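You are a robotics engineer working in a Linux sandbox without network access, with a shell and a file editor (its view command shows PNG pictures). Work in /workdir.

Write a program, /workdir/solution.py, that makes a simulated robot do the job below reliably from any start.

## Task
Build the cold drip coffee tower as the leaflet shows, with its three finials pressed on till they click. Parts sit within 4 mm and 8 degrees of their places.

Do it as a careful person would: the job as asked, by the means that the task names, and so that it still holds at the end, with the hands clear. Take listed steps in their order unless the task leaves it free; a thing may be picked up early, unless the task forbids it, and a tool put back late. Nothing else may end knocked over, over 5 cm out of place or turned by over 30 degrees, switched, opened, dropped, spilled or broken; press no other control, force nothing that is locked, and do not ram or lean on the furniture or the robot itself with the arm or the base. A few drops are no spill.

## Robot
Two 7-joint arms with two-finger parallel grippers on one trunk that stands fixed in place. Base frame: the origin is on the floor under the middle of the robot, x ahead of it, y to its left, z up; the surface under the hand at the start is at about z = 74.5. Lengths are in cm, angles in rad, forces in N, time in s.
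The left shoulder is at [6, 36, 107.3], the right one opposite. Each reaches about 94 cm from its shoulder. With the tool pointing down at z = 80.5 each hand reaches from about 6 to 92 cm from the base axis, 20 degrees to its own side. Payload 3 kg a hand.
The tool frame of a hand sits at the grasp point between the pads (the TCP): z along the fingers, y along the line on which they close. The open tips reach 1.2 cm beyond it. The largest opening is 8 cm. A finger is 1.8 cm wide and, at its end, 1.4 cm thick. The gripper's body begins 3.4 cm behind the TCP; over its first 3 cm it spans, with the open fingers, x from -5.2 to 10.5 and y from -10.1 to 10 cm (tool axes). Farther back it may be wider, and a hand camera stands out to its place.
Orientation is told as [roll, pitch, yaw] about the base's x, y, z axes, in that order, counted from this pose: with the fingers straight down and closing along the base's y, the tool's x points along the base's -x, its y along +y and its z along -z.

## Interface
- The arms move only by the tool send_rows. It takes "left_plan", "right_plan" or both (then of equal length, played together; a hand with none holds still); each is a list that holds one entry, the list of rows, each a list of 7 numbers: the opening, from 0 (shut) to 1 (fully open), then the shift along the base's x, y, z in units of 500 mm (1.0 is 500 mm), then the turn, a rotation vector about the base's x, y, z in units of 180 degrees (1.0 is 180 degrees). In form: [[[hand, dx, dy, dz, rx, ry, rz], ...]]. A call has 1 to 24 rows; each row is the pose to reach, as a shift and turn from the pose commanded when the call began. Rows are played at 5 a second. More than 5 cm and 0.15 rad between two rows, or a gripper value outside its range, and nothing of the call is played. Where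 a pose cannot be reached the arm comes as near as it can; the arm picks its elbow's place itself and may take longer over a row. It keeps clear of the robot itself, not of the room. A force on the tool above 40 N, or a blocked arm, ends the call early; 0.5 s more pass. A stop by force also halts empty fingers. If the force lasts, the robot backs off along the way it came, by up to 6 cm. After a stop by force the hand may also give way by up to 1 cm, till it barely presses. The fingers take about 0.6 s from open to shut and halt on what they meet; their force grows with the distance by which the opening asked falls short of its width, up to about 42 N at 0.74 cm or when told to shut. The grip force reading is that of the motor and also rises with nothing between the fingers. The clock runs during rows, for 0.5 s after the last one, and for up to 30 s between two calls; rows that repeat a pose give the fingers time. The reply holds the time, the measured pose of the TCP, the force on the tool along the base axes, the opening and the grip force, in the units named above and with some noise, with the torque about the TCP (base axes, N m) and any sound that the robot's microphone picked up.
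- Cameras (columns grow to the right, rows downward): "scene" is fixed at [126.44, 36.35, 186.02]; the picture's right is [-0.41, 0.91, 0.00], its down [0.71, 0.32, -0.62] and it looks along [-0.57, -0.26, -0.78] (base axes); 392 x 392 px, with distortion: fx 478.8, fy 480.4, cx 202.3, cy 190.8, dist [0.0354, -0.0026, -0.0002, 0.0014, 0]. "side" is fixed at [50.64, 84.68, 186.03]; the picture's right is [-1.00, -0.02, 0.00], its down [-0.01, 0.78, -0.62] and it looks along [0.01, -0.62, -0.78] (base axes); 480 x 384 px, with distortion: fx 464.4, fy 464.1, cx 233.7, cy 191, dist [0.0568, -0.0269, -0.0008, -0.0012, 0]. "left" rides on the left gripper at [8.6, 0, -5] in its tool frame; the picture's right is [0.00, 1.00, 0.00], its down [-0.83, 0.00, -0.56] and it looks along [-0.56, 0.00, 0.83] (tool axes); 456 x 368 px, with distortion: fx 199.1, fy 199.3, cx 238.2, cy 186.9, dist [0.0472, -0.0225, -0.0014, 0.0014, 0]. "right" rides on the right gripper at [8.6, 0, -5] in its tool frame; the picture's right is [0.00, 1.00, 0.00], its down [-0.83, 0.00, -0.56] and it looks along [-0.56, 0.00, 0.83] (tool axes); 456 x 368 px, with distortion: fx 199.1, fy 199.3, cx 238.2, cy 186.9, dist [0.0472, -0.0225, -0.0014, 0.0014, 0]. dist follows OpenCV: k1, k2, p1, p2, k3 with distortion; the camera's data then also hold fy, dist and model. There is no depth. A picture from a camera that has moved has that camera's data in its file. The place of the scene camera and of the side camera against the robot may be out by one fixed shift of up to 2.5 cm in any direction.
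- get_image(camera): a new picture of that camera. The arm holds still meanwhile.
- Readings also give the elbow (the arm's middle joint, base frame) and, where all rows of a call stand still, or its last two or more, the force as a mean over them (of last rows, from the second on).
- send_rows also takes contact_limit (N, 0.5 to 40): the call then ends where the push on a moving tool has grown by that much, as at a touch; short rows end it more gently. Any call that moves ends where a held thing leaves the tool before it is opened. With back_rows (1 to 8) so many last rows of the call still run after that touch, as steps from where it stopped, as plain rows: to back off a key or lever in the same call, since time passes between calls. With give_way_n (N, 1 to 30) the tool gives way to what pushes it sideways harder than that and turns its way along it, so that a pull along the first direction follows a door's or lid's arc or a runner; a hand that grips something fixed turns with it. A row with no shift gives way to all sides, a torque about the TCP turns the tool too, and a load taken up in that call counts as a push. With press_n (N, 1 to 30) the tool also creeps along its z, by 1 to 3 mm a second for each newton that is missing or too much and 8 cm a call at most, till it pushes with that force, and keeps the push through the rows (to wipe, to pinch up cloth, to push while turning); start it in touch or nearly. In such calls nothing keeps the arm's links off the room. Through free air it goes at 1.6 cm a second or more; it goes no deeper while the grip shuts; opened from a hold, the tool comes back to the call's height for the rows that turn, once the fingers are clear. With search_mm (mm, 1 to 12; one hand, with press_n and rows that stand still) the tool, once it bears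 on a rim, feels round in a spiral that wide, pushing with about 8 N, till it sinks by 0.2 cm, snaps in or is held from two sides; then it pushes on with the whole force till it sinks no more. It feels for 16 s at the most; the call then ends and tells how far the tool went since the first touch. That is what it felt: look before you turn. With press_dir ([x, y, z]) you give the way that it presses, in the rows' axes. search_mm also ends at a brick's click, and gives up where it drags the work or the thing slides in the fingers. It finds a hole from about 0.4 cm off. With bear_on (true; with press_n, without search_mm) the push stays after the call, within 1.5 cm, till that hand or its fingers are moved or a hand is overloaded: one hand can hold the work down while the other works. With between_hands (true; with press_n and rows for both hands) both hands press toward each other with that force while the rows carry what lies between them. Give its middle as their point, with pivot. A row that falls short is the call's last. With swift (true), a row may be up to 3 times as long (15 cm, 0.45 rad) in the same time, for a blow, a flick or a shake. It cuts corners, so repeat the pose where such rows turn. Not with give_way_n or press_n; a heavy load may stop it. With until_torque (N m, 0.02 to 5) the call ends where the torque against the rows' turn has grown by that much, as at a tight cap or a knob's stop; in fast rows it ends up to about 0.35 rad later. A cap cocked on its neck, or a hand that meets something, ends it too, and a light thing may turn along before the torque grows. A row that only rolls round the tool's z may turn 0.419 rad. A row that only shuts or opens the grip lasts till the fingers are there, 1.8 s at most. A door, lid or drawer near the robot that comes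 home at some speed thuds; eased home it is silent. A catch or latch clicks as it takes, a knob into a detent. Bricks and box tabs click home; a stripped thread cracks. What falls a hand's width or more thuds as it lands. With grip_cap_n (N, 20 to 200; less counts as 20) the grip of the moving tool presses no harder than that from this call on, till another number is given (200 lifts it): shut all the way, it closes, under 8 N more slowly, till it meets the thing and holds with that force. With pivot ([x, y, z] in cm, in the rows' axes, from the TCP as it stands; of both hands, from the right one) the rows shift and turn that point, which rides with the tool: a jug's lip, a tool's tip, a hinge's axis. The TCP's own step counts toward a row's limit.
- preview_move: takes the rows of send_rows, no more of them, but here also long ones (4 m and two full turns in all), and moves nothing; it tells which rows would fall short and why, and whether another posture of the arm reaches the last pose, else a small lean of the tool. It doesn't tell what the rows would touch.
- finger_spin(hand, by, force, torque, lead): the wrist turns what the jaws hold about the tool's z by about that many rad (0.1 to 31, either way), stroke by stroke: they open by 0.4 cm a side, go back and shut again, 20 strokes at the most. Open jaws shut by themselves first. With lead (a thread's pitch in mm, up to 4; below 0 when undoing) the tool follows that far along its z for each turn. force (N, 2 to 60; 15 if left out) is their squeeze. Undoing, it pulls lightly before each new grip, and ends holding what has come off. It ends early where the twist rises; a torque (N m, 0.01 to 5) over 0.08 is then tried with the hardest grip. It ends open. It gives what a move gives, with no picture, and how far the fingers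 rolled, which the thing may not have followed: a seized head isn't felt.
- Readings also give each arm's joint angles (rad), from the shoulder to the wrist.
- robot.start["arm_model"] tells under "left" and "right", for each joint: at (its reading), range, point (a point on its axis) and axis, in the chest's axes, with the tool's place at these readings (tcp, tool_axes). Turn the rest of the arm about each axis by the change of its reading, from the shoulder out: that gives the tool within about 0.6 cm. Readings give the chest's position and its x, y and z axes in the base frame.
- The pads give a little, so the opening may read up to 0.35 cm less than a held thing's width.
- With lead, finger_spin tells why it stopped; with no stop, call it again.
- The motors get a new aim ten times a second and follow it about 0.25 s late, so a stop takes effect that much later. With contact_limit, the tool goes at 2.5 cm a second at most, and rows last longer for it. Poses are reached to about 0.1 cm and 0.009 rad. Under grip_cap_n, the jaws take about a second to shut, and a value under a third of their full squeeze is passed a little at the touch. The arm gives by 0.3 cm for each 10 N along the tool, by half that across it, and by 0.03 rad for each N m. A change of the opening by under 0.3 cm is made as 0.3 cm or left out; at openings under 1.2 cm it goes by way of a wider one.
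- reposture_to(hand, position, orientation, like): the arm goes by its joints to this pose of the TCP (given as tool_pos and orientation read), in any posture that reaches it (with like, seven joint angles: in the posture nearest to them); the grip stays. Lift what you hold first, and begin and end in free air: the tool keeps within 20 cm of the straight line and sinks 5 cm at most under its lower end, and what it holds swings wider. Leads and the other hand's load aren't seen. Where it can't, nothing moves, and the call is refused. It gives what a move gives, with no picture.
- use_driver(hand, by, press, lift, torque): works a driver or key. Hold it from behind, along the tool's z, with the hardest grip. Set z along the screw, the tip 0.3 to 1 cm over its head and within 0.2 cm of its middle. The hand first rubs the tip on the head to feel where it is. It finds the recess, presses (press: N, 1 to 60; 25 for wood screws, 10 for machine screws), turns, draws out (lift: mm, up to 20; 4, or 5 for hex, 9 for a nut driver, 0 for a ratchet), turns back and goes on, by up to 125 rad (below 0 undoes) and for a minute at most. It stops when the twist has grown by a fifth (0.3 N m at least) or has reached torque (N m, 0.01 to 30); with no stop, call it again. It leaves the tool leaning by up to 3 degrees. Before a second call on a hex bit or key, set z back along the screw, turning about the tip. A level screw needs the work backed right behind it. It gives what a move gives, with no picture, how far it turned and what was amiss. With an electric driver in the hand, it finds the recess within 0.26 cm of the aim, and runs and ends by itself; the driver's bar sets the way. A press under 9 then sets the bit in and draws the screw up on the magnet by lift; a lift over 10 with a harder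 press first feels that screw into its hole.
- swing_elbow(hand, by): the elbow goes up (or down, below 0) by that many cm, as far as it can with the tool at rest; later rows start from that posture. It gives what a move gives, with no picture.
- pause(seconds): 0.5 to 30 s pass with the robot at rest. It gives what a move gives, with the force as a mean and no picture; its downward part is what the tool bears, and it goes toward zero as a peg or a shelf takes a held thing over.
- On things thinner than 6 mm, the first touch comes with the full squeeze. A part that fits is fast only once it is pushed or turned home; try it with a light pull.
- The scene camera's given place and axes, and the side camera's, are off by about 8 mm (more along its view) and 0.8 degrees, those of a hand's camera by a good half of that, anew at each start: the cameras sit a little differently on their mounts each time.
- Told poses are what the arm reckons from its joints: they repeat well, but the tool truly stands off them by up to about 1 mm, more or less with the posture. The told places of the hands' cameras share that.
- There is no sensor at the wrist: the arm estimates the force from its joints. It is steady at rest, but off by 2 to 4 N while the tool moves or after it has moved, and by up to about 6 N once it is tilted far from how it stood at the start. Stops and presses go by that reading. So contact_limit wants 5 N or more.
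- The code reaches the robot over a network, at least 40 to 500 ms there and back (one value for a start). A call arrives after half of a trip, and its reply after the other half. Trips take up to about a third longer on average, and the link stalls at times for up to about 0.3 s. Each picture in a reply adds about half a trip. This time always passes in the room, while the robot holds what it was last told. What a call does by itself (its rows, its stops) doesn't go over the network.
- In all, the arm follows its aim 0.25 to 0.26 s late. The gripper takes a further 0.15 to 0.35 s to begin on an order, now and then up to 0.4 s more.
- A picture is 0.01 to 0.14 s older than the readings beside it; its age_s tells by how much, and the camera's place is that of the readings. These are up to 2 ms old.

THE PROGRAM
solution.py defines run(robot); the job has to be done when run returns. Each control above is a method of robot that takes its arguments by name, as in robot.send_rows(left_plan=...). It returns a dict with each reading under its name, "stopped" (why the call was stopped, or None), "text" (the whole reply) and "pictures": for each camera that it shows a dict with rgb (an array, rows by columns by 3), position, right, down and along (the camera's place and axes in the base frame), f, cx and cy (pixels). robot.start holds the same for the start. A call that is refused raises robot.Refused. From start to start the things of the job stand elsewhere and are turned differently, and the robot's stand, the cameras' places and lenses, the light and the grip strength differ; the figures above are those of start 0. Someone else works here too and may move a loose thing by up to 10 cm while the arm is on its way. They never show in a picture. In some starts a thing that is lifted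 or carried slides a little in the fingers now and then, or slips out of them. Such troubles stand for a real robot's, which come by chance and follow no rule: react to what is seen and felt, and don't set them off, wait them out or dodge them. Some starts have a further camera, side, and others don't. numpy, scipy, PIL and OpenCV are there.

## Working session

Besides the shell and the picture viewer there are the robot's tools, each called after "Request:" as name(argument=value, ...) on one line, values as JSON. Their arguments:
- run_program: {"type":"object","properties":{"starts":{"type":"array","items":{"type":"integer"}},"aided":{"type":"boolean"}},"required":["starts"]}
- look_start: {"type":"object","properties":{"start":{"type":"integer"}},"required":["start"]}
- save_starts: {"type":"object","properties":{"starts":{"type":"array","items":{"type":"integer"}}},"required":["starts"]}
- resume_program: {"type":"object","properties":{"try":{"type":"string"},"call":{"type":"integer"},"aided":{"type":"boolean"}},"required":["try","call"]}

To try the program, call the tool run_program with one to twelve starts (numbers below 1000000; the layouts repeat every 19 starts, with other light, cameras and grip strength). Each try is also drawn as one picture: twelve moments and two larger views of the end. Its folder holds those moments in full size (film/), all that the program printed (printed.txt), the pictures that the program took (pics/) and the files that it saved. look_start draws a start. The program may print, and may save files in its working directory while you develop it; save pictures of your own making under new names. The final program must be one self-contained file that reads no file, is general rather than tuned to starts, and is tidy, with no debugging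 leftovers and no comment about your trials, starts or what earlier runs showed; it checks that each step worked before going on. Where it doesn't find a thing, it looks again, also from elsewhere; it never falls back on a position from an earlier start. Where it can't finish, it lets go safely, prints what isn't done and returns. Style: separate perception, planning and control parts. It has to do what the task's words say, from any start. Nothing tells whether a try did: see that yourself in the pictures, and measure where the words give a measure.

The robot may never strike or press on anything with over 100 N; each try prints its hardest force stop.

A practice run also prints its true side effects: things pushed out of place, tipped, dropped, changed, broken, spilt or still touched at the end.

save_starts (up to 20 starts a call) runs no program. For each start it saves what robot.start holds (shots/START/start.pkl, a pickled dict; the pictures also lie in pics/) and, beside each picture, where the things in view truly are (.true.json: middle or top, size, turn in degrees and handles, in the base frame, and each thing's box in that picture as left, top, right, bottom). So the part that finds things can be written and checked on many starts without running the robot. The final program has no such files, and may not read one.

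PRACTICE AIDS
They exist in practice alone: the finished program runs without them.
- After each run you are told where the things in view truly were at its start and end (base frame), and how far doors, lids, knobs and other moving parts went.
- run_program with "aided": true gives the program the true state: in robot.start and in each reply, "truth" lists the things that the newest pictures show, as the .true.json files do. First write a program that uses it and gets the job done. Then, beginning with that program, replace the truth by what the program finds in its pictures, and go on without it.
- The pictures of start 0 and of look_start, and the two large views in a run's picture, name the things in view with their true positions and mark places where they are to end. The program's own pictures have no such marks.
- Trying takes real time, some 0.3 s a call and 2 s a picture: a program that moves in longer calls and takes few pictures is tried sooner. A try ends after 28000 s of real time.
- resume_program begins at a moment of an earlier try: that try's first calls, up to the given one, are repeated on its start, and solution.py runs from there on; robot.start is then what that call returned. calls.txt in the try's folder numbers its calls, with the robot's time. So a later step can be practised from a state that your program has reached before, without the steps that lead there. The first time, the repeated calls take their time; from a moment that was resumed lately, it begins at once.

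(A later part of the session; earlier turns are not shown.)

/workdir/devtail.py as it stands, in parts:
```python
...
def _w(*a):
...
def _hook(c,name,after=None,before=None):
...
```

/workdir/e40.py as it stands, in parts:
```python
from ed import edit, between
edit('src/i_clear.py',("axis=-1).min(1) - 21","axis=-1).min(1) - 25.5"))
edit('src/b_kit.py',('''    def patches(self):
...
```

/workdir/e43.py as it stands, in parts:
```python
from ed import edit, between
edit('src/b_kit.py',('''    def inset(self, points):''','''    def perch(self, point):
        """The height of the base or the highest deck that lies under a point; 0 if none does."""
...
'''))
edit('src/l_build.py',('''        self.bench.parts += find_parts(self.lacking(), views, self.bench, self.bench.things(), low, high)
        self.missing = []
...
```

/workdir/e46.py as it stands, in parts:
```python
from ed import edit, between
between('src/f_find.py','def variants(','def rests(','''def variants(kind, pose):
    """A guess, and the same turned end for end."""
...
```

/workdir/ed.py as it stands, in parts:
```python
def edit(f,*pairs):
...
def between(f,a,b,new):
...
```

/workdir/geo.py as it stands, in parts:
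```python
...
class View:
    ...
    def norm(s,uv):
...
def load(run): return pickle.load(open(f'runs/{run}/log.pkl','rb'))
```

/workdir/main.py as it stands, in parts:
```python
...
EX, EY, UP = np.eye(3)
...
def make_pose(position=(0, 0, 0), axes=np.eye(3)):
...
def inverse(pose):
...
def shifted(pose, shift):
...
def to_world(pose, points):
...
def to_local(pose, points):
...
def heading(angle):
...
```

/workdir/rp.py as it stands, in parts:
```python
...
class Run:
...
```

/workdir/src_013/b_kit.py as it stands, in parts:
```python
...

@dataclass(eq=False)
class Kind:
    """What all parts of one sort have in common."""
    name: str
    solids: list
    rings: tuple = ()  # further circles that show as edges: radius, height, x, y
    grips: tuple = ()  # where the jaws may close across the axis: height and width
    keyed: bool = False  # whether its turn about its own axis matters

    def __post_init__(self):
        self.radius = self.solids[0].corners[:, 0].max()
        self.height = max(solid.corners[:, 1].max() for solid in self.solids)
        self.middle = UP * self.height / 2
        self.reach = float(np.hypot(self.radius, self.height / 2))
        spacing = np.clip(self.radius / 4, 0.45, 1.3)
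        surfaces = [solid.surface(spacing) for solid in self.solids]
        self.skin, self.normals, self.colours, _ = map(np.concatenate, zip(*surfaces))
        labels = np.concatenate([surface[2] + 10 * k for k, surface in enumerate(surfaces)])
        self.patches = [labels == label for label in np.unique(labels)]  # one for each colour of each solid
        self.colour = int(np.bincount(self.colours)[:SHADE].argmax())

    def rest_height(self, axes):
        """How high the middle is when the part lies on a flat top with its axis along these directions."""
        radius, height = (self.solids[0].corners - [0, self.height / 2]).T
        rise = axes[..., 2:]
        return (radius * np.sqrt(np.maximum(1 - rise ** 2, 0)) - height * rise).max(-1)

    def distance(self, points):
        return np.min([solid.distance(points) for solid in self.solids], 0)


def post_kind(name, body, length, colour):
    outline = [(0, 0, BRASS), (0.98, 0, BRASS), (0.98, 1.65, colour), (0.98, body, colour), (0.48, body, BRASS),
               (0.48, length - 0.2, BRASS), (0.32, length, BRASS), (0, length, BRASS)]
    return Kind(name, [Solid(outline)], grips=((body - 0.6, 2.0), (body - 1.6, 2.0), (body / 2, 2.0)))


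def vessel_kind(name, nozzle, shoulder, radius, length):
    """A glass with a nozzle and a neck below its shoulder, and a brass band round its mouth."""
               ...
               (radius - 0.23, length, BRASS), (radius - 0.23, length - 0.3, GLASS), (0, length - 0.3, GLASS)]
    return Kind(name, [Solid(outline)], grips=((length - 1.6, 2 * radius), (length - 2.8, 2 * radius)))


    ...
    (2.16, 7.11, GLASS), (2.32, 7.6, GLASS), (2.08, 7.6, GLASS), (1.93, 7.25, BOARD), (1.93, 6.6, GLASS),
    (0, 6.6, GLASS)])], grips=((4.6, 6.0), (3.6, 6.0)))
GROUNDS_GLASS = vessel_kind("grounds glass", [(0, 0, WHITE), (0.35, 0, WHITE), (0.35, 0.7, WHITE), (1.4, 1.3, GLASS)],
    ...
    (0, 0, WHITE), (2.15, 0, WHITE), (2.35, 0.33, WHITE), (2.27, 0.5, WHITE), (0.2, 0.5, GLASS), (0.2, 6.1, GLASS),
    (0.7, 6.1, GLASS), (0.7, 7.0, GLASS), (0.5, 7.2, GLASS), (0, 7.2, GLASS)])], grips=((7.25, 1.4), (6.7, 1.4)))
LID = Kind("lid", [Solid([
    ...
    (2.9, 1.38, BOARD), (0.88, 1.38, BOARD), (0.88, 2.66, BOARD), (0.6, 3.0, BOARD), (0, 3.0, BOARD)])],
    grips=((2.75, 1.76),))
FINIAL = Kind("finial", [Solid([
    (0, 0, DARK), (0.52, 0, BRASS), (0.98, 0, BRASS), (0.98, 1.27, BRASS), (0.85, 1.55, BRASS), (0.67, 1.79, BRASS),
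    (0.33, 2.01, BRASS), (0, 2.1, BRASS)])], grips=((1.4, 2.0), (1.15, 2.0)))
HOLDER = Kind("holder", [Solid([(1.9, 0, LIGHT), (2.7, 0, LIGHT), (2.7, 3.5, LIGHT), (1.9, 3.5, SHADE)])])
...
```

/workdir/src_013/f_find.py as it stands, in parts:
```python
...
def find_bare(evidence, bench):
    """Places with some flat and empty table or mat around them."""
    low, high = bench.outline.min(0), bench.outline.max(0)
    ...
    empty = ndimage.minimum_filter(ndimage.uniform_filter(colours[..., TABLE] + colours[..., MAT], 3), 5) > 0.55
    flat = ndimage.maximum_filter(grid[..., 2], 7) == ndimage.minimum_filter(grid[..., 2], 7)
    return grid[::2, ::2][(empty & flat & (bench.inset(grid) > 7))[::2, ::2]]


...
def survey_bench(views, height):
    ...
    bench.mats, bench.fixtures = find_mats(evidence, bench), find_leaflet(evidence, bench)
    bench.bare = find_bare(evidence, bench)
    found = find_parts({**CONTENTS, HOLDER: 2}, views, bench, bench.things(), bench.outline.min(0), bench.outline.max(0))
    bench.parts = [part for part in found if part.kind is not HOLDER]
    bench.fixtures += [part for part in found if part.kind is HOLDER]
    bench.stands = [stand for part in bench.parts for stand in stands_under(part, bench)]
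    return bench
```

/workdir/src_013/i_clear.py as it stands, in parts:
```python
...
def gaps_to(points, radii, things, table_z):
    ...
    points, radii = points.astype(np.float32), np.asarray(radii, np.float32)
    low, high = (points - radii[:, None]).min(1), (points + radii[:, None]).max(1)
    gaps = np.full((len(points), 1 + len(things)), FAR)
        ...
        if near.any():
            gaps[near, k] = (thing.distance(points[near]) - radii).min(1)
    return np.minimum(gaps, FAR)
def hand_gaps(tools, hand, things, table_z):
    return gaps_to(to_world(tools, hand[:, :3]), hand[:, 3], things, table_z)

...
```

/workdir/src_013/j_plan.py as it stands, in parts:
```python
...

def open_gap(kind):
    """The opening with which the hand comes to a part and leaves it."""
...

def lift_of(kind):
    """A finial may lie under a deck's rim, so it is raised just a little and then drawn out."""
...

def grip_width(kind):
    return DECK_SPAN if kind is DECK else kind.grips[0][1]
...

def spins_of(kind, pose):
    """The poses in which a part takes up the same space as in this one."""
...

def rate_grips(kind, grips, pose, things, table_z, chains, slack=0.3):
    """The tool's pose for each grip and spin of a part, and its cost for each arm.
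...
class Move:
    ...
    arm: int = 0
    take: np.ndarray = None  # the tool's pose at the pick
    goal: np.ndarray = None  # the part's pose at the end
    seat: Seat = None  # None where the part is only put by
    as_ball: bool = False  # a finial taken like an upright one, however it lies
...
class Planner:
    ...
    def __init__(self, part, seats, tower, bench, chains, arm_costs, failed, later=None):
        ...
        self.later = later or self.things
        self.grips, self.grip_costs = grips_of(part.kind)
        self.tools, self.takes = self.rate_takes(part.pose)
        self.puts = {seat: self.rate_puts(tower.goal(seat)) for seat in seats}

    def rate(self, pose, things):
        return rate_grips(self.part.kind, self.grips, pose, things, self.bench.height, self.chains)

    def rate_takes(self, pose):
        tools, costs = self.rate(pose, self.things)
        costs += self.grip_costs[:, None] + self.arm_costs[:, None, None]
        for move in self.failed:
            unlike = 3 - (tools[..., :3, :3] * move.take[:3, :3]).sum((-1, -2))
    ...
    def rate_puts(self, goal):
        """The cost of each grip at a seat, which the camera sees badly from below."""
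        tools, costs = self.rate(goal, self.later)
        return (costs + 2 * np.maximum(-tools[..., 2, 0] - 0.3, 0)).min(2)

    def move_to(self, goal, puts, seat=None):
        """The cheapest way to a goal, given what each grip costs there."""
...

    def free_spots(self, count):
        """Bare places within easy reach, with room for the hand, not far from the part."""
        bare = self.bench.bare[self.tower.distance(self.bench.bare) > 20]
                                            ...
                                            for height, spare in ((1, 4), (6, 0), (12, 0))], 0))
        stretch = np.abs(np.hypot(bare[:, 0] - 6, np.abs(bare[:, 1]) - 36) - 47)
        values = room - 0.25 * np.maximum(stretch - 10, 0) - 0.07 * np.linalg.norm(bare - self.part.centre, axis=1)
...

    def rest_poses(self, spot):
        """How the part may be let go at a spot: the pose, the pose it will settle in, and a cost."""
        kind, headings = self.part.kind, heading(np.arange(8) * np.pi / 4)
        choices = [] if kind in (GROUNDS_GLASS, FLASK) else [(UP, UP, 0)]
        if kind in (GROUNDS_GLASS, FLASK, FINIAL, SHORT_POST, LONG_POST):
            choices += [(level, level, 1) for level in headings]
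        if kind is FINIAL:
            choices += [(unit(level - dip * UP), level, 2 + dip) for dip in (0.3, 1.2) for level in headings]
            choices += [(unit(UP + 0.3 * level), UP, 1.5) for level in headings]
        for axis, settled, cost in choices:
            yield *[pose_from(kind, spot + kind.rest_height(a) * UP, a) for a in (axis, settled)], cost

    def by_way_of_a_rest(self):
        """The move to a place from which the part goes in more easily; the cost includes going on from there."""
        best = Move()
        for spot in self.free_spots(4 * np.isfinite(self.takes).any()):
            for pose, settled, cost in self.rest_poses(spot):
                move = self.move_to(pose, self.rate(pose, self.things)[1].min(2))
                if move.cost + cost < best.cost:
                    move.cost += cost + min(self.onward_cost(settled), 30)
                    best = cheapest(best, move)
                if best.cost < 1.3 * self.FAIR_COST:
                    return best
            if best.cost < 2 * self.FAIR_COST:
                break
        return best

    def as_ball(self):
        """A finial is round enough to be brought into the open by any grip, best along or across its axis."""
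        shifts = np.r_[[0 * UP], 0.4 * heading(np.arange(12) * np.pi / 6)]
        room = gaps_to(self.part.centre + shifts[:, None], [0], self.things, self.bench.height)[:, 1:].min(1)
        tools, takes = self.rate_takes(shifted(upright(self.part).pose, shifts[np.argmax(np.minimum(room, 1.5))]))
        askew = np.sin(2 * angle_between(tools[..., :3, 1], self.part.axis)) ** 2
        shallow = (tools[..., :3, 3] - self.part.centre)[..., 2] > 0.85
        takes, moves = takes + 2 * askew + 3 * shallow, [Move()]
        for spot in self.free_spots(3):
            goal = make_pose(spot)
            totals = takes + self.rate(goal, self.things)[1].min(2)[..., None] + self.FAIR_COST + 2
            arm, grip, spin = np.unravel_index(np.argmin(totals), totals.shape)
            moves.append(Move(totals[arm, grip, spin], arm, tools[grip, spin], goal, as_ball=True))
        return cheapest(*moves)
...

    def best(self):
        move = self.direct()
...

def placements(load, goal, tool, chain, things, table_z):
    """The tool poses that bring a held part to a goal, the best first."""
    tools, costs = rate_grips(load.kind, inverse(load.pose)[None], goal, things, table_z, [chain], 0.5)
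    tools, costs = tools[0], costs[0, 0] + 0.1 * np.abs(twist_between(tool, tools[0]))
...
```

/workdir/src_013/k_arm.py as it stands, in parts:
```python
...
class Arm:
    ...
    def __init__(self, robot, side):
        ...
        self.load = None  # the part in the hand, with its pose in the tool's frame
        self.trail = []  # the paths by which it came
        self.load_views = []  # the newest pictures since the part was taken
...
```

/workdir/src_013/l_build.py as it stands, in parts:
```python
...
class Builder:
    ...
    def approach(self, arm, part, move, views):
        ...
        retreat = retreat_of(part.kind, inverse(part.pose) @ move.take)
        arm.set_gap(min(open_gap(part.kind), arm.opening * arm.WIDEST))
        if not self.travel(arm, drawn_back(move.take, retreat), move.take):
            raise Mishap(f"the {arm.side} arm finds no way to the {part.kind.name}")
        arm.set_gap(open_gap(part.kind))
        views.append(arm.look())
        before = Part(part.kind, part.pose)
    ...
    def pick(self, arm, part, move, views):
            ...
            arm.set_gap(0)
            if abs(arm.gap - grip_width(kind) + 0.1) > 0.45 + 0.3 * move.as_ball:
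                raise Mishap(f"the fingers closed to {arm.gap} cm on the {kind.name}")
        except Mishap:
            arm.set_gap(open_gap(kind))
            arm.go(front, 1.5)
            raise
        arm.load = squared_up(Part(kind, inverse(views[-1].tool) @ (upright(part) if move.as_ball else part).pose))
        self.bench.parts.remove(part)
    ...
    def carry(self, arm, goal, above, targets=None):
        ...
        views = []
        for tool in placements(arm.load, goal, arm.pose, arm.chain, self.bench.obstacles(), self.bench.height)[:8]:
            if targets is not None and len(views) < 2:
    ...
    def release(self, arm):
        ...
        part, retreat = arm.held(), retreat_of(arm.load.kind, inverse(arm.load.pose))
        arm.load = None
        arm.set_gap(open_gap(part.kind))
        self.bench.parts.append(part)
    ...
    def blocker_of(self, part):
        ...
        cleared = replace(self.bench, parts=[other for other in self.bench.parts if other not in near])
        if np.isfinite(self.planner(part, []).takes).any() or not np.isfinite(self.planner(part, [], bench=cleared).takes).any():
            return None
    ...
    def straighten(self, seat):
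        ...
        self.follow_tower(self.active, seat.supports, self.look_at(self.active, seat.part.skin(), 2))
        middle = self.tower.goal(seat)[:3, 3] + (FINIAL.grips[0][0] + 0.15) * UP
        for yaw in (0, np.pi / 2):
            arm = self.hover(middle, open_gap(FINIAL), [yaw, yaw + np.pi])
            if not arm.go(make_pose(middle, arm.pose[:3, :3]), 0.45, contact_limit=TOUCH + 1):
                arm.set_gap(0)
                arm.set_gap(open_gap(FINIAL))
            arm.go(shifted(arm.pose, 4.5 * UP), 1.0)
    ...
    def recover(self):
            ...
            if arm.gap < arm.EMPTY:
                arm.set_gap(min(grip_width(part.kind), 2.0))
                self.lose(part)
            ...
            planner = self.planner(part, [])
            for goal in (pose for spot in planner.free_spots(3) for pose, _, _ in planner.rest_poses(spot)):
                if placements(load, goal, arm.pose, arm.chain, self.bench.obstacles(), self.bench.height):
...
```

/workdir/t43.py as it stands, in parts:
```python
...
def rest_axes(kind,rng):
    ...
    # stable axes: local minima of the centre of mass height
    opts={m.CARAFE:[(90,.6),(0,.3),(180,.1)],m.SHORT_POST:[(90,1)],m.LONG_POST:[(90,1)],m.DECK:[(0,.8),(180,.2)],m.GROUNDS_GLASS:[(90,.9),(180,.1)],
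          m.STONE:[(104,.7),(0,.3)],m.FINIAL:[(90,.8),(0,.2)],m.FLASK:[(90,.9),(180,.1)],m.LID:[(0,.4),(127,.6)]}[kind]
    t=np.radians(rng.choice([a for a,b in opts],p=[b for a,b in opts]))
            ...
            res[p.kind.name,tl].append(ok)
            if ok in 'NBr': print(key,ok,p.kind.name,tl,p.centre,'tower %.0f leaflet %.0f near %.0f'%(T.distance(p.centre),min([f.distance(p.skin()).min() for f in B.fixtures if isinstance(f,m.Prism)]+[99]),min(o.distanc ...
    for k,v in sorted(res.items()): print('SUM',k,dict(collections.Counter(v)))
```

```bash
cd /workdir; cat > e47.py <<'E'
from ed import edit, between
edit('src/b_kit.py',
('''    grips: tuple = ()  # where the jaws may close across the axis: height and width
''','''    grips: tuple = ()  # where the jaws may close across the axis: height and width
    makeshifts: tuple = ()  # the same, but only good for putting the part by
    rests: tuple = ((0, 0),)  # tilts in degrees at which it may be let go on the table, and at which it then settles
'''),
('''    return Kind(name, [Solid(outline)], grips=((body - 0.6, 2.0), (body - 1.6, 2.0), (body / 2, 2.0)))''',
'''    return Kind(name, [Solid(outline)], grips=((body - 0.6, 2.0), (body - 1.6, 2.0), (body / 2, 2.0)),
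                makeshifts=((0.6, 2.0), (body / 4, 2.0), (body * 0.7, 2.0)), rests=((0, 0), (90, 90)))'''),
('''    return Kind(name, [Solid(outline)], grips=((length - 1.6, 2 * radius), (length - 2.8, 2 * radius)))''',
'''    return Kind(name, [Solid(outline)], grips=((length - 1.6, 2 * radius), (length - 2.8, 2 * radius)),
                makeshifts=((shoulder + 1.0, 2 * radius), (shoulder + 2.4, 2 * radius)), rests=((90, 90), (70, 90)))'''),
('''grips=((4.6, 6.0), (3.6, 6.0)))''','''grips=((4.6, 6.0), (3.6, 6.0)), makeshifts=((0.9, 6.0), (2.2, 6.0)),
    rests=((0, 0), (90, 90), (15, 0), (70, 90)))'''),
('''grips=((7.25, 1.4), (6.7, 1.4)))''','''
    grips=((7.25, 1.4), (6.7, 1.4)), makeshifts=((0.3, 4.7),), rests=((0, 0), (20, 0), (104, 104), (80, 104)))'''),
('''    grips=((2.75, 1.76),))''','''    grips=((2.75, 1.76),), makeshifts=((1.0, 6.16),), rests=((0, 0), (22, 0), (45, 0), (62, 0)))'''),
('''grips=((1.4, 2.0), (1.15, 2.0)))''','''
    grips=((1.4, 2.0), (1.15, 2.0)), rests=((0, 0), (90, 90), (17, 0), (107, 90), (159, 90)))'''),
)
between('src/j_plan.py','def open_gap(kind):','def lift_of(kind):','''def open_gap(width):
    """The opening with which the hand comes to a part and leaves it."""
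    return min(8.0, width + 1.6)


''')
between('src/j_plan.py','def grip_width(kind):','def spins_of(kind, pose):','''@dataclass
class Grips:
    """Ways to hold a part."""
    poses: np.ndarray  # of the tool, in the part's frame
    widths: np.ndarray
    costs: np.ndarray
    sure: np.ndarray  # whether the part can be set into the tower with it


def deck_grips():
    """A deck is taken by its hole and its rim, best from straight above and midway between two pin holes."""
    for bearing, height, side, pitch in itertools.product(range(0, 120, 15), (0.65, 1.35), (-90, 90), (0, -25, 25)):
        axes = tool_axes(*np.radians([bearing + side, pitch]))
        sure = bearing == 60 and not pitch
        yield make_pose(4.85 * heading(np.radians(bearing)) + height * UP, axes), DECK_SPAN, 1.4 * (height - 0.65), sure


def round_grips(kind):
    """The jaws close across the axis, and the fingers slant against it as far as the hand fits."""
    slants = [*range(-165, 181, 15), *[-52, -22, 22, 52] * (kind is FINIAL)]
    for rank, (height, width) in enumerate(kind.grips + kind.makeshifts):
        hand = np.concatenate([HAND_BODY, finger_spheres(width + 0.3), finger_spheres(open_gap(width))])
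        for slant, back in itertools.product(slants, (0, 0.45, 0.7)):
            axes = tool_axes(0, np.radians(slant))
            grip = make_pose(height * UP - back * axes[:, 2], axes)
            skin = to_local(grip, kind.skin)
            on_palm = (np.abs(skin[:, 0]) < 2.2) & (skin[:, 2] < -3.15)
            if (kind.distance(to_world(grip, hand[:, :3])) - hand[:, 3]).min() > -0.12 and not on_palm.any():
                yield grip, width, 0.3 * rank + 0.8 * back + 0.3 * (slant != 0), rank < len(kind.grips)


@functools.lru_cache(maxsize=None)
def grips_of(kind, makeshifts):
    rows = deck_grips() if kind is DECK else round_grips(kind)
    return Grips(*map(np.array, zip(*[row for row in rows if makeshifts or row[-1]])))


''')
between('src/j_plan.py','def rate_grips(','    cramp =','''def rate_grips(kind, grips, widths, pose, things, table_z, chains, slack=0.3):
    """The tool's pose for each grip and spin of a part, and its cost for each arm.

    The hand's model is generous; at a price it may reach into things by the slack.
    """
    tools = spins_of(kind, pose) @ grips[:, None]
    flat = tools.reshape(-1, 4, 4)
    hands = np.repeat([hand_spheres(open_gap(width)) for width in widths], tools.shape[1], 0)
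    lean = angle_between(flat[:, :3, 2], -UP)
    chosen = np.flatnonzero(lean < 1.65)
    chosen = chosen[hand_gaps(flat[chosen], hands[chosen], [], table_z)[:, 0] > -slack]
    gaps = FAR
    for shift in (0 * UP, lift_of(kind) * UP, -LIFT * flat[:, :3, 2]):
        gaps = np.minimum(gaps, hand_gaps(shifted(flat, shift)[chosen], hands[chosen], things, table_z))
        chosen, gaps = chosen[gaps.min(1) > -slack], gaps[gaps.min(1) > -slack]
''')
edit('src/i_clear.py',
('''    low, high = (points - radii[:, None]).min(1), (points + radii[:, None]).max(1)''','''    radii = np.broadcast_to(radii, points.shape[:2])
    low, high = (points - radii[..., None]).min(1), (points + radii[..., None]).max(1)'''),
('''(thing.distance(points[near]) - radii).min(1)''','''(thing.distance(points[near]) - radii[near]).min(1)'''),
('''to_world(tools, hand[:, :3]), hand[:, 3], things''','''to_world(tools, hand[..., :3]), hand[..., 3], things'''))
edit('src/j_plan.py',
('''    take: np.ndarray = None  # the tool's pose at the pick
''','''    take: np.ndarray = None  # the tool's pose at the pick
    width: float = 0.0  # of the part between the pads
'''),
('''        self.grips, self.grip_costs = grips_of(part.kind)
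        self.tools, self.takes = self.rate_takes(part.pose)
        self.puts = {seat: self.rate_puts(tower.goal(seat)) for seat in seats}

    def rate(self, pose, things):
        return rate_grips(self.part.kind, self.grips, pose, things, self.bench.height, self.chains)

    def rate_takes(self, pose):
        tools, costs = self.rate(pose, self.things)
        costs += self.grip_costs[:, None] + self.arm_costs[:, None, None]
''','''        self.sure, self.all = grips_of(part.kind, False), grips_of(part.kind, True)
        self.puts = {seat: self.rate_puts(tower.goal(seat)) for seat in seats}

    def rate(self, grips, pose, things):
        return rate_grips(self.part.kind, grips.poses, grips.widths, pose, things, self.bench.height, self.chains)

    def rate_takes(self, grips, pose):
        tools, costs = self.rate(grips, pose, self.things)
        costs += grips.costs[:, None] + self.arm_costs[:, None, None]
'''),
('''        tools, costs = self.rate(goal, self.later)
''','''        tools, costs = self.rate(self.sure, goal, self.later)
'''))
between('src/j_plan.py','    def move_to(self','    def free_spots','''    @functools.cached_property
    def takes(self):
        """The tool's poses and their costs for all grips at the part."""
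        return self.rate_takes(self.all, self.part.pose)

    def within_reach(self):
        return np.isfinite(self.takes[1]).any()

    @staticmethod
    def move_to(goal, grips, takes, puts, seat=None):
        """The cheapest way to a goal, given what each grip costs at the part and there."""
        tools, totals = takes[0], takes[1] + puts[..., None]
        arm, grip, spin = np.unravel_index(np.argmin(totals), totals.shape)
        return Move(totals[arm, grip, spin], arm, tools[grip, spin], grips.widths[grip], goal, seat)

    def direct(self):
        takes = self.rate_takes(self.sure, self.part.pose)
        return cheapest(Move(), *[self.move_to(self.tower.goal(seat), self.sure, takes, puts, seat)
                                  for seat, puts in self.puts.items()])

    def onward_cost(self, pose):
        """What it will cost to bring the part into the tower from a pose."""
        takes = self.rate(self.sure, pose, self.later)[1].min(2) + self.sure.costs
        return min([(takes + puts).min() for puts in self.puts.values()], default=0)

''')
between('src/j_plan.py','    def rest_poses(self','    def best(self)','''    def rest_poses(self, spot):
        """How the part may be let go at a spot: the pose, the pose it will settle in, and a cost."""
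        kind = self.part.kind
        for tilts in np.radians(kind.rests):
            for level in heading(np.arange(8 if tilts[0] else 1) * np.pi / 4):
                axes = np.outer(np.sin(tilts), level) + np.outer(np.cos(tilts), UP)
                poses = pose_from(kind, spot + kind.rest_height(axes)[:, None] * UP, axes)
                yield *poses, (tilts[1] > 0) + (tilts[0] != tilts[1]) * (1 + abs(tilts[0] - tilts[1]))

    def by_way_of_a_rest(self):
        """The move to a place from which the part goes in more easily; the cost includes going on from there."""
        best, (tools, costs) = Move(), self.takes
        usable = np.isfinite(costs).any((0, 2))
        grips, takes = Grips(*[values[usable] for values in vars(self.all).values()]), (tools[usable], costs[:, usable])
        for spot in self.free_spots(4 * usable.any()):
            for pose, settled, cost in self.rest_poses(spot):
                move = self.move_to(pose, grips, takes, self.rate(grips, pose, self.things)[1].min(2))
                if move.cost + cost < best.cost:
                    move.cost += cost + min(self.onward_cost(settled), 30)
                    best = cheapest(best, move)
                if best.cost < 1.3 * self.FAIR_COST:
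                    return best
            if best.cost < 2 * self.FAIR_COST:
                break
        return best

    def as_ball(self):
        """A finial is round enough to be brought into the open by any grip, best along or across its axis."""
        shifts = np.r_[[0 * UP], 0.4 * heading(np.arange(12) * np.pi / 6)]
        room = gaps_to(self.part.centre + shifts[:, None], [0], self.things, self.bench.height)[:, 1:].min(1)
        ball = shifted(upright(self.part).pose, shifts[np.argmax(np.minimum(room, 1.5))])
        tools, costs = self.rate_takes(self.sure, ball)
        askew = np.sin(2 * angle_between(tools[..., :3, 1], self.part.axis)) ** 2
        shallow = (tools[..., :3, 3] - self.part.centre)[..., 2] > 0.85
        takes = tools, costs + 2 * askew + 3 * shallow + self.FAIR_COST + 2
        moves = [self.move_to(goal, self.sure, takes, self.rate(self.sure, goal, self.things)[1].min(2))
                 for goal in map(make_pose, self.free_spots(3))]
        return replace(cheapest(Move(), *moves), as_ball=True)

    def aside(self):
        """The best move that only puts the part by."""
        move = self.by_way_of_a_rest()
        cramped = self.part.kind is FINIAL and self.takes[1].min() > 4
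        return cheapest(move, self.as_ball()) if cramped else move

''')
edit('src/j_plan.py',
('''def placements(load, goal, tool,''','''def placements(load, width, goal, tool,'''),
('''inverse(load.pose)[None], goal, things''','''inverse(load.pose)[None], [width], goal, things'''))
edit('src/l_build.py',
('''min(open_gap(part.kind), arm.opening''','''min(open_gap(move.width), arm.opening'''),
('''        arm.set_gap(open_gap(part.kind))
        views.append''','''        arm.set_gap(open_gap(move.width))
        views.append'''),
('''grip_width(kind) + 0.1''','''move.width + 0.1'''),
('''            arm.set_gap(open_gap(kind))''','''            arm.set_gap(open_gap(move.width))'''),
('''placements(arm.load, goal,''','''placements(arm.load, arm.gap, goal,'''),
('''placements(load, goal,''','''placements(load, arm.gap, goal,'''),
('''        arm.load = None
        arm.set_gap(open_gap(part.kind))''','''        arm.load = None
        arm.set_gap(open_gap(max(arm.gap, arm.width)))'''),
('''        arm.load = squared_up(''','''        arm.width = move.width
        arm.load = squared_up('''),
('''        middle = self.tower.goal(seat)[:3, 3] + (FINIAL.grips[0][0] + 0.15) * UP
''','''        height, width = FINIAL.grips[0]
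        middle = self.tower.goal(seat)[:3, 3] + (height + 0.15) * UP
'''),
('''self.hover(middle, open_gap(FINIAL),''','''self.hover(middle, open_gap(width),'''),
('''arm.set_gap(open_gap(FINIAL))''','''arm.set_gap(open_gap(width))'''),
('''arm.set_gap(min(grip_width(part.kind), 2.0))''','''arm.set_gap(min(arm.width, 2.0))'''),
('''        if np.isfinite(self.planner(part, []).takes).any() or not np.isfinite(self.planner(part, [], bench=cleared).takes).any():''',
'''        if self.planner(part, []).within_reach() or not self.planner(part, [], bench=cleared).within_reach():'''),
)
edit('src/k_arm.py',('''        self.trail = []''','''        self.width = 0.0  # of that part where it was taken
        self.trail = []'''))
edit('t43.py',("np.isfinite(P.takes).sum()","np.isfinite(P.takes[1]).sum()"),("m.DECK:[(0,.8),(180,.2)]","m.DECK:[(0,.8),(0,.2)]"))
E
python e47.py && python mk.py && python - <<'E'
import main as m
for k in m.CONTENTS:
    if k is not m.BASE: print(k.name,len(m.grips_of(k,False).poses),len(m.grips_of(k,True).poses))
E
export OMP_NUM_THREADS=1; (timeout 2500 python t43.py 6 - 1 2 3 5 6 8 > o1.txt 2>&1 &); timeout 2500 python t43.py 6 - 9 10 14 15 16 18 > o2.txt 2>&1; sleep 1; grep -h SUM o1.txt o2.txt | sort; grep -hv SUM o1.txt o2.txt | wc -l;  grep -hv SUM o1.txt o2.txt | sort -k5 | head -90
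```

```text
deck 4 96
short post 127 260
long post 127 260
carafe 47 123
grounds glass 68 126
flask 55 99
filter stone 102 156
lid 39 111
finial 168 168
SUM ('carafe', 0) {'D': 13}
SUM ('carafe', 180) {'R': 2}
SUM ('carafe', 90) {'D': 17, 'B': 1, 'R': 3}
SUM ('deck', 0) {'D': 53, 'R': 13, 'N': 4, 'B': 2}
SUM ('filter stone', 0) {'D': 14}
SUM ('filter stone', 104) {'D': 13, 'R': 9}
SUM ('finial', 0) {'D': 4}
SUM ('finial', 90) {'D': 13, 'R': 17, 'N': 1, 'r': 1}
SUM ('flask', 180) {'R': 5}
SUM ('flask', 90) {'D': 24, 'R': 5, 'N': 2}
SUM ('grounds glass', 180) {'R': 3}
SUM ('grounds glass', 90) {'D': 31, 'N': 1, 'R': 1}
SUM ('lid', 0) {'D': 17, 'N': 1}
SUM ('lid', 127) {'D': 6, 'R': 7, 'N': 5}
SUM ('long post', 90) {'R': 12, 'D': 18, 'N': 4, 'B': 2}
SUM ('short post', 90) {'D': 25, 'R': 7, 'B': 2, 'N': 2}
69
(9, 0, 5) B carafe 90 [50.87 21.83 78.5 ] tower 24 leaflet 14 near 0 takes 0
(8, 6, 4) B deck 0 [ 27.64 -17.16  75.9 ] tower 23 leaflet 36 near -0 takes 0
(9, 6, 5) N deck 0 [ 53.26 -37.22  75.9 ] tower 41 leaflet 20 near 0 takes 0
(14, 6, 4) N deck 0 [ 57.89 -22.13  75.9 ] tower 29 leaflet 3 near 1 takes 0
(18, 6, 5) N deck 0 [ 61.16 -25.4   75.9 ] tower 43 leaflet 9 near 0 takes 0
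(5, 6, 3) N deck 0 [ 63.49 -17.58  75.9 ] tower 30 leaflet 13 near 0 takes 0
(18, 6, 1) B deck 0 [45.44 -5.03 75.9 ] tower 22 leaflet 19 near 1 takes 0
(3, 2, 0) B deck 0 [46.4  22.49 75.9 ] tower 27 leaflet 29 near -0 takes 0
(3, 2, 5) r deck 0 [48.36 20.75 75.9 ] tower 24 leaflet 26 near -0 takes 14
(14, 2, 0) B deck 0 [59.6  40.39 75.9 ] tower 41 leaflet 12 near 0 takes 0
(1, 6, 3) N deck 0 [72.04 -0.24 74.9 ] tower 18 leaflet 3 near 10 takes 4
(16, 6, 2) N deck 0 [73.11 16.46 74.9 ] tower 17 leaflet 7 near 18 takes 0
(6, 6, 0) N deck 0 [74.34 11.05 74.9 ] tower 18 leaflet 1 near 16 takes 0
(2, 6, 4) N deck 0 [78.38 -2.01 74.9 ] tower 20 leaflet 0 near 11 takes 0
(8, 4, 1) N filter stone 104 [40.65 14.04 76.  ] tower 11 leaflet 18 near 18 takes 0
(2, 7, 1) N finial 0 [59.93 -9.61 75.55] tower 10 leaflet 27 near 8 takes 0
(2, 7, 2) N finial 90 [ 60.03 -10.38  75.48] tower 11 leaflet 27 near 7 takes 0
(3, 7, 4) N finial 90 [ 60.09 -12.25  75.48] tower 11 leaflet 22 near 4 takes 0
(8, 7, 0) B finial 90 [44.68 -6.07 75.48] tower 11 leaflet 23 near 6 takes 0
(14, 7, 5) r finial 90 [53.57 -7.53 75.48] tower 14 leaflet 15 near 5 takes 0
(5, 7, 1) N finial 90 [64.65  7.65 75.48] tower 14 leaflet 6 near 17 takes 0
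(10, 7, 3) N finial 90 [67.9   1.71 75.48] tower 22 leaflet 3 near 25 takes 0
(6, 7, 3) N finial 90 [75.35  8.82 75.48] tower 19 leaflet 7 near 21 takes 0
(16, 8, 3) N flask 90 [61.37 -1.02 77.5 ] tower 13 leaflet 23 near 5 takes 0
(6, 8, 5) N flask 90 [66.13  2.76 77.5 ] tower 13 leaflet 10 near 7 takes 0
(15, 8, 4) N flask 90 [72.11  9.92 77.5 ] tower 20 leaflet 2 near 18 takes 0
(15, 3, 1) N grounds glass 90 [42.   14.82 77.3 ] tower 12 leaflet 30 near 8 takes 0
(5, 3, 4) r grounds glass 90 [60.31  2.14 77.3 ] tower 12 leaflet 6 near 2 takes 3
(2, 3, 4) N grounds glass 90 [68.47  6.64 77.3 ] tower 12 leaflet 12 near 18 takes 0
(3, 3, 1) N grounds glass 90 [97.66 33.14 77.3 ] tower 52 leaflet -0 near 26 takes 0
(3, 3, 5) N grounds glass 90 [98.88 37.72 77.3 ] tower 56 leaflet 4 near 27 takes 0
(18, 9, 4) N lid 0 [71.63 11.29 76.  ] tower 22 leaflet 1 near 31 takes 0
(14, 9, 0) N lid 127 [ 51.11 -10.5   77.77] tower 15 leaflet 15 near 18 takes 34
(2, 9, 3) N lid 127 [ 62.52 -10.54  76.77] tower 12 leaflet 23 near 23 takes 0
(10, 9, 1) N lid 127 [ 64.42 -11.3   76.77] tower 21 leaflet 8 near 22 takes 54
(16, 9, 5) N lid 127 [45.35 13.48 76.77] tower 12 leaflet 40 near 38 takes 46
(16, 9, 2) N lid 127 [48.34 19.82 76.77] tower 13 leaflet 35 near 29 takes 32
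(3, 9, 0) N lid 127 [49.69  6.67 76.77] tower 12 leaflet 31 near 31 takes 7
(14, 9, 5) N lid 127 [57.   -4.75 76.77] tower 15 leaflet 10 near 23 takes 20
(5, 9, 3) N lid 127 [60.18 -4.81 76.77] tower 18 leaflet 7 near 18 takes 0
(5, 9, 2) N lid 127 [60.63  6.3  76.77] tower 11 leaflet 8 near 29 takes 0
(6, 9, 0) N lid 127 [72.16  6.82 76.77] tower 16 leaflet 8 near 31 takes 0
(9, 5, 5) N long post 90 [ 34.46 -10.07  75.48] tower 12 leaflet 29 near 6 takes 0
(16, 5, 0) B long post 90 [ 70.44 -15.06  76.48] tower 29 leaflet 20 near 0 takes 0
(1, 5, 0) N long post 90 [ 72.89 -25.16  75.48] tower 34 leaflet 5 near 2 takes 0
(2, 5, 4) N long post 90 [ 82.86 -19.44  75.48] tower 31 leaflet 5 near 8 takes 4
(1, 5, 3) B long post 90 [45.93 -1.26 75.48] tower 10 leaflet 33 near 4 takes 0
(1, 5, 4) N long post 90 [48.78 -8.89 75.48] tower 14 leaflet 26 near 1 takes 0
(16, 5, 2) N long post 90 [60.96 -0.97 75.48] tower 12 leaflet 23 near 2 takes 0
(5, 5, 5) N long post 90 [64.12  9.57 75.48] tower 14 leaflet 4 near 11 takes 0
(5, 5, 3) N long post 90 [64.53  3.62 75.48] tower 15 leaflet 3 near 8 takes 0
(10, 5, 4) N long post 90 [69.43 -5.98 75.48] tower 24 leaflet 3 near 15 takes 0
(2, 5, 3) N long post 90 [71.29 -7.66 75.48] tower 15 leaflet 12 near 8 takes 14
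(5, 5, 0) N long post 90 [71.35 -0.09 75.48] tower 23 leaflet 0 near 9 takes 0
(1, 5, 1) B long post 90 [71.47 -9.93 75.48] tower 22 leaflet 5 near 6 takes 0
(2, 5, 2) N long post 90 [71.97 -0.35 75.48] tower 13 leaflet 13 near 12 takes 8
(18, 5, 4) N long post 90 [72.56  4.16 75.48] tower 26 leaflet 0 near 8 takes 0
(2, 5, 0) N long post 90 [75.2  -7.03 75.48] tower 18 leaflet 10 near 7 takes 22
(3, 5, 3) N long post 90 [77.96 -7.41 75.48] tower 20 leaflet 4 near 12 takes 0
(3, 5, 0) N long post 90 [78.92 -0.8  75.48] tower 20 leaflet 0 near 21 takes 0
(16, 5, 5) B long post 90 [81.85 -2.81 75.48] tower 28 leaflet 3 near 6 takes 0
(10, 1, 0) B short post 90 [58.05 29.4  76.48] tower 33 leaflet 10 near 1 takes 0
(8, 1, 2) N short post 90 [62.54  8.13 75.48] tower 25 leaflet 1 near 10 takes 0
(1, 1, 0) B short post 90 [66.33 17.35 75.48] tower 18 leaflet 12 near 4 takes 0
(18, 1, 5) B short post 90 [67.82 38.1  75.48] tower 28 leaflet 11 near 4 takes 0
(5, 1, 2) B short post 90 [71.95 38.2  75.48] tower 36 leaflet 2 near 2 takes 0
(15, 1, 3) N short post 90 [72.4  17.55 75.48] tower 22 leaflet 4 near 8 takes 0
(16, 1, 5) N short post 90 [76.11 32.21 75.48] tower 29 leaflet 7 near 3 takes 0
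(3, 1, 4) N short post 90 [87.   34.1  75.48] tower 45 leaflet 0 near 7 takes 0
```

```bash
cd /workdir; cat > t44.py <<'E'
from t43 import *
kind=getattr(m,sys.argv[1]); want=eval(sys.argv[2])
for key,B,C,T,p,free in cases(want[0],6,[kind]):
    if key!=want: continue
    P=m.Planner(p,free,T,B,C,[0,0],[]); tools,c=P.takes
    print(p.centre,p.axis,'spots',list(P.free_spots(4)),len(B.bare))
    for a,g,s in sorted(np.argwhere(np.isfinite(c)),key=lambda i:c[tuple(i)])[:6]:
        print(a,'c%.1f'%c[a,g,s],'lean %.0f'%np.degrees(m.angle_between(tools[g,s,:3,2],-m.UP)),'slant %.0f'%np.degrees(m.angle_between(tools[g,s,:3,2],-p.axis)),P.all.widths[g],tools[g,s,:3,2],tools[g,s,:3,3])
E
python t44.py LONG_POST "(2,5,0)"; python t44.py LID "(16,9,5)"; python t44.py DECK "(1,6,3)"
```

```text
[75.2  -7.03 75.48] [ 0.  1. -0.] spots [array([63. , 51. , 74.5]), array([83. , 51. , 74.5]), array([89. , 37. , 74.5]), array([ 93. , -39. ,  74.5])] 599
1 c4.3 lean 15 slant 105 2.0 [ 0.    0.26 -0.97] [75.2  -8.06 76.16]
1 c4.8 lean 15 slant 105 2.0 [ 0.    0.26 -0.97] [ 75.18 -11.11  76.16]
1 c4.9 lean 0 slant 90 2.0 [ 0. -0. -1.] [ 75.17 -13.38  76.18]
1 c4.9 lean 30 slant 120 2.0 [ 0.    0.5  -0.87] [75.22 -3.73 76.09]
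1 c5.4 lean 0 slant 90 2.0 [ 0. -0. -1.] [ 75.17 -13.38  75.93]
1 c5.5 lean 30 slant 120 2.0 [ 0.    0.5  -0.87] [75.22 -2.73 76.09]
[45.35 13.48 76.77] [ 0.7   0.38 -0.6 ] spots [array([ 51. , -42. ,  74.5]), array([51. , 60. , 74.5]), array([ 65. , -42. ,  74.5]), array([77. ,  4. , 74.5])] 686
0 c4.4 lean 53 slant 180 6.16 [ 0.7   0.38 -0.6 ] [44.5  13.03 77.49]
0 c4.5 lean 53 slant 180 6.16 [ 0.7   0.38 -0.6 ] [44.68 13.12 77.34]
0 c4.6 lean 39 slant 165 6.16 [ 0.58  0.23 -0.78] [44.59 13.13 77.61]
0 c4.9 lean 39 slant 165 6.16 [ 0.58  0.23 -0.78] [44.74 13.19 77.42]
0 c5.0 lean 53 slant 180 6.16 [ 0.7   0.38 -0.6 ] [44.5  13.03 77.49]
0 c5.1 lean 53 slant 180 6.16 [ 0.7   0.38 -0.6 ] [44.5  13.03 77.49]
[72.04 -0.24 74.9 ] [0. 0. 1.] spots [array([59. , 56. , 74.5]), array([45. , 56. , 74.5]), array([77. , 42. , 74.5]), array([77. , 56. , 74.5])] 655
1 c11.1 lean 25 slant 25 5.8 [-0.32  0.28 -0.91] [68.85 -3.9  75.85]
1 c11.9 lean 25 slant 25 5.8 [-0.32  0.28 -0.91] [68.85 -3.9  75.85]
1 c12.3 lean 25 slant 25 5.8 [-0.38  0.19 -0.91] [69.91 -4.6  75.85]
1 c16.2 lean 25 slant 25 5.8 [-0.38  0.19 -0.91] [69.91 -4.6  75.85]
```

```bash
cd /workdir; cat > t45.py <<'E'
from t17 import *
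ims=[]
for n in (1,2,3,5,8,9,10,16):
    B=bench(n); B.stands=[s for p in B.parts for s in m.stands_under(p,B)]
    g=m.lattice(np.arange(110.,10,-.5),np.arange(75.,-75,-.5),[75.])[:,:,0]
    im=np.zeros(g.shape[:2]+(3,),'u1'); im[B.inset(g)>0]=(60,90,130); im[B.floor(g)>75]=(120,170,170)
    for z in (75.8,77,80):
        for t in B.things()+B.stands: im[t.distance(g*[1,1,0]+[0,0,z])<0.2]=(255,255,255) if t in B.fixtures else (0,0,255)
    for b in B.bare: im[int((110-b[0])*2),int((75-b[1])*2)]=(0,255,0)
    cv2.putText(im,str(n),(3,15),0,.5,(0,255,0)); ims.append(im)
cv2.imwrite('v/a.png',np.vstack([np.hstack(ims[i:i+4]) for i in (0,4)]))
E
python t45.py
```

```text
(no output)
```

View /workdir/v/a.png

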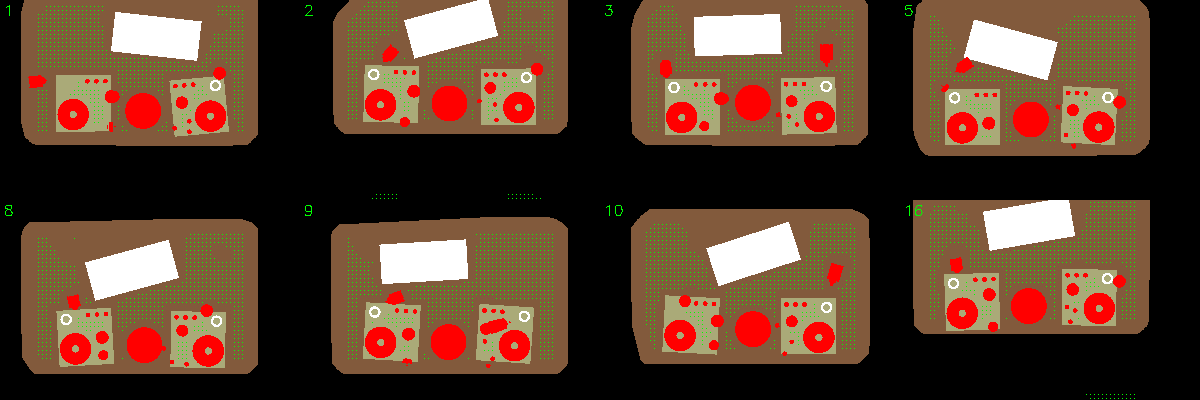

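```bash
cd /workdir; cat > e48.py <<'E'
from ed import edit, between
edit('src/b_kit.py',('rests=((0, 0), (22, 0), (45, 0), (62, 0)))','rests=((0, 0), (22, 0), (45, 0), (62, 0), (145, 145)))'))
edit('src/j_plan.py',
('''    def free_spots(self, count):
        """Bare places within easy reach, with room for the hand, not far from the part."""''','''    def free_spots(self, count, chain):
        """Bare places within easy reach of an arm, with room for the hand, not far from the part."""'''),
('''np.abs(np.hypot(bare[:, 0] - 6, np.abs(bare[:, 1]) - 36) - 47)''','''np.abs(np.linalg.norm((bare - chain.shoulder)[:, :2], axis=1) - 47)'''),
('''        for spot in self.free_spots(4 * usable.any()):''','''        for spot in self.free_spots(4 * usable.any(), self.chains[np.argmin(costs.min((1, 2)))]):'''),
('''self.free_spots(3))]''','''self.free_spots(3, self.chains[np.argmin(costs.min((1, 2)))]))]'''))
edit('src/l_build.py',('planner.free_spots(3)','planner.free_spots(3, arm.chain)'))
edit('src/f_find.py',
('''    """Places with some flat and empty table or mat around them."""''','''    """Places with some flat table or mat around them on which there is nothing but parts of the kit."""'''),
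('''    flat = ndimage.maximum''','''    for part in bench.parts:
        empty |= part.distance(grid + UP) < 4
    flat = ndimage.maximum'''),
('''    bench.bare = find_bare(evidence, bench)
''',''),
('''    bench.stands = [stand''','''    bench.bare = find_bare(evidence, bench)
    bench.stands = [stand'''))
edit('t43.py',('(127,.6)','(145,.6)'))
E
python e48.py && python mk.py && rm cache/b*.pkl
export OMP_NUM_THREADS=1; (timeout 2500 python t43.py 6 - 1 2 3 5 6 8 > o1.txt 2>&1 ; echo done >> o1.txt) & timeout 2500 python t43.py 6 - 9 10 14 15 16 18 > o2.txt 2>&1; wait; grep -h SUM o1.txt o2.txt | sort | grep "'N'"; grep -hv SUM o1.txt o2.txt | wc -l;  grep -hv SUM o1.txt o2.txt | grep -v ") B " | sort -k5 | head -90
```

```text
Still running in the background as job /tmp/bash_jobs.1000/e33095f45882 (pid 7394).
```

```bash
cd /workdir; cat mk.py; cat > droptail.py <<'E'

# DEV forced drops
_DR=dict(rng=None,left=None,done=set(),kinds=KINDS_,p=P_)
def _picked(r,b,arm,p,mv,v):
    if _DR['rng'] is None: _DR['rng']=np.random.default_rng(int(abs(b.robot.start['left_tool_pos'][0]*100+b.robot.start['right_tool_pos'][1]*1000))+SEED_)
    g=_DR['rng']; _DR['left']=None
    if mv.seat and g.uniform()<_DR['p'].get(p.kind.name,_DR['p']['*']) and p.kind not in _DR['done']: _DR['left']=int(g.choice([2,3,4,4,5,5,6,7,9,12]));_DR['done'].add(p.kind)
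_hook(Builder,'pick',after=_picked)
_send=Arm.send
def _send2(arm,rows,**k):
    if arm.load and _DR['left'] is not None and not k and len(rows)>4:
        n=min(_DR['left'],len(rows)-2); _DR['left']=None; rows=np.array(rows)[:n+2]; rows[max(0,n-2):,0]=min(1,(arm.gap+1.2)/8)
        arm.read(arm.robot.send_rows(**{arm.side+'_plan':[rows.tolist()]})); _w('DROP',arm.load.kind.name,arm.pose[:3,3])
        return _send(arm,[[0,0,0,0,0,0,0]]*5)
    return _send(arm,rows,**k)
Arm.send=_send2
E
sed -i "s/,kinds=KINDS_//" droptail.py
```

```text
import glob,sys
s=''.join(open(f).read() for f in sorted(glob.glob('/workdir/src/*.py')))
open('/workdir/main.py','w').write(s)
if 'dev' in sys.argv: open('/workdir/solution.py','w').write(s+open('/workdir/devtail.py').read())
if 'final' in sys.argv: open('/workdir/solution.py','w').write(s)
```

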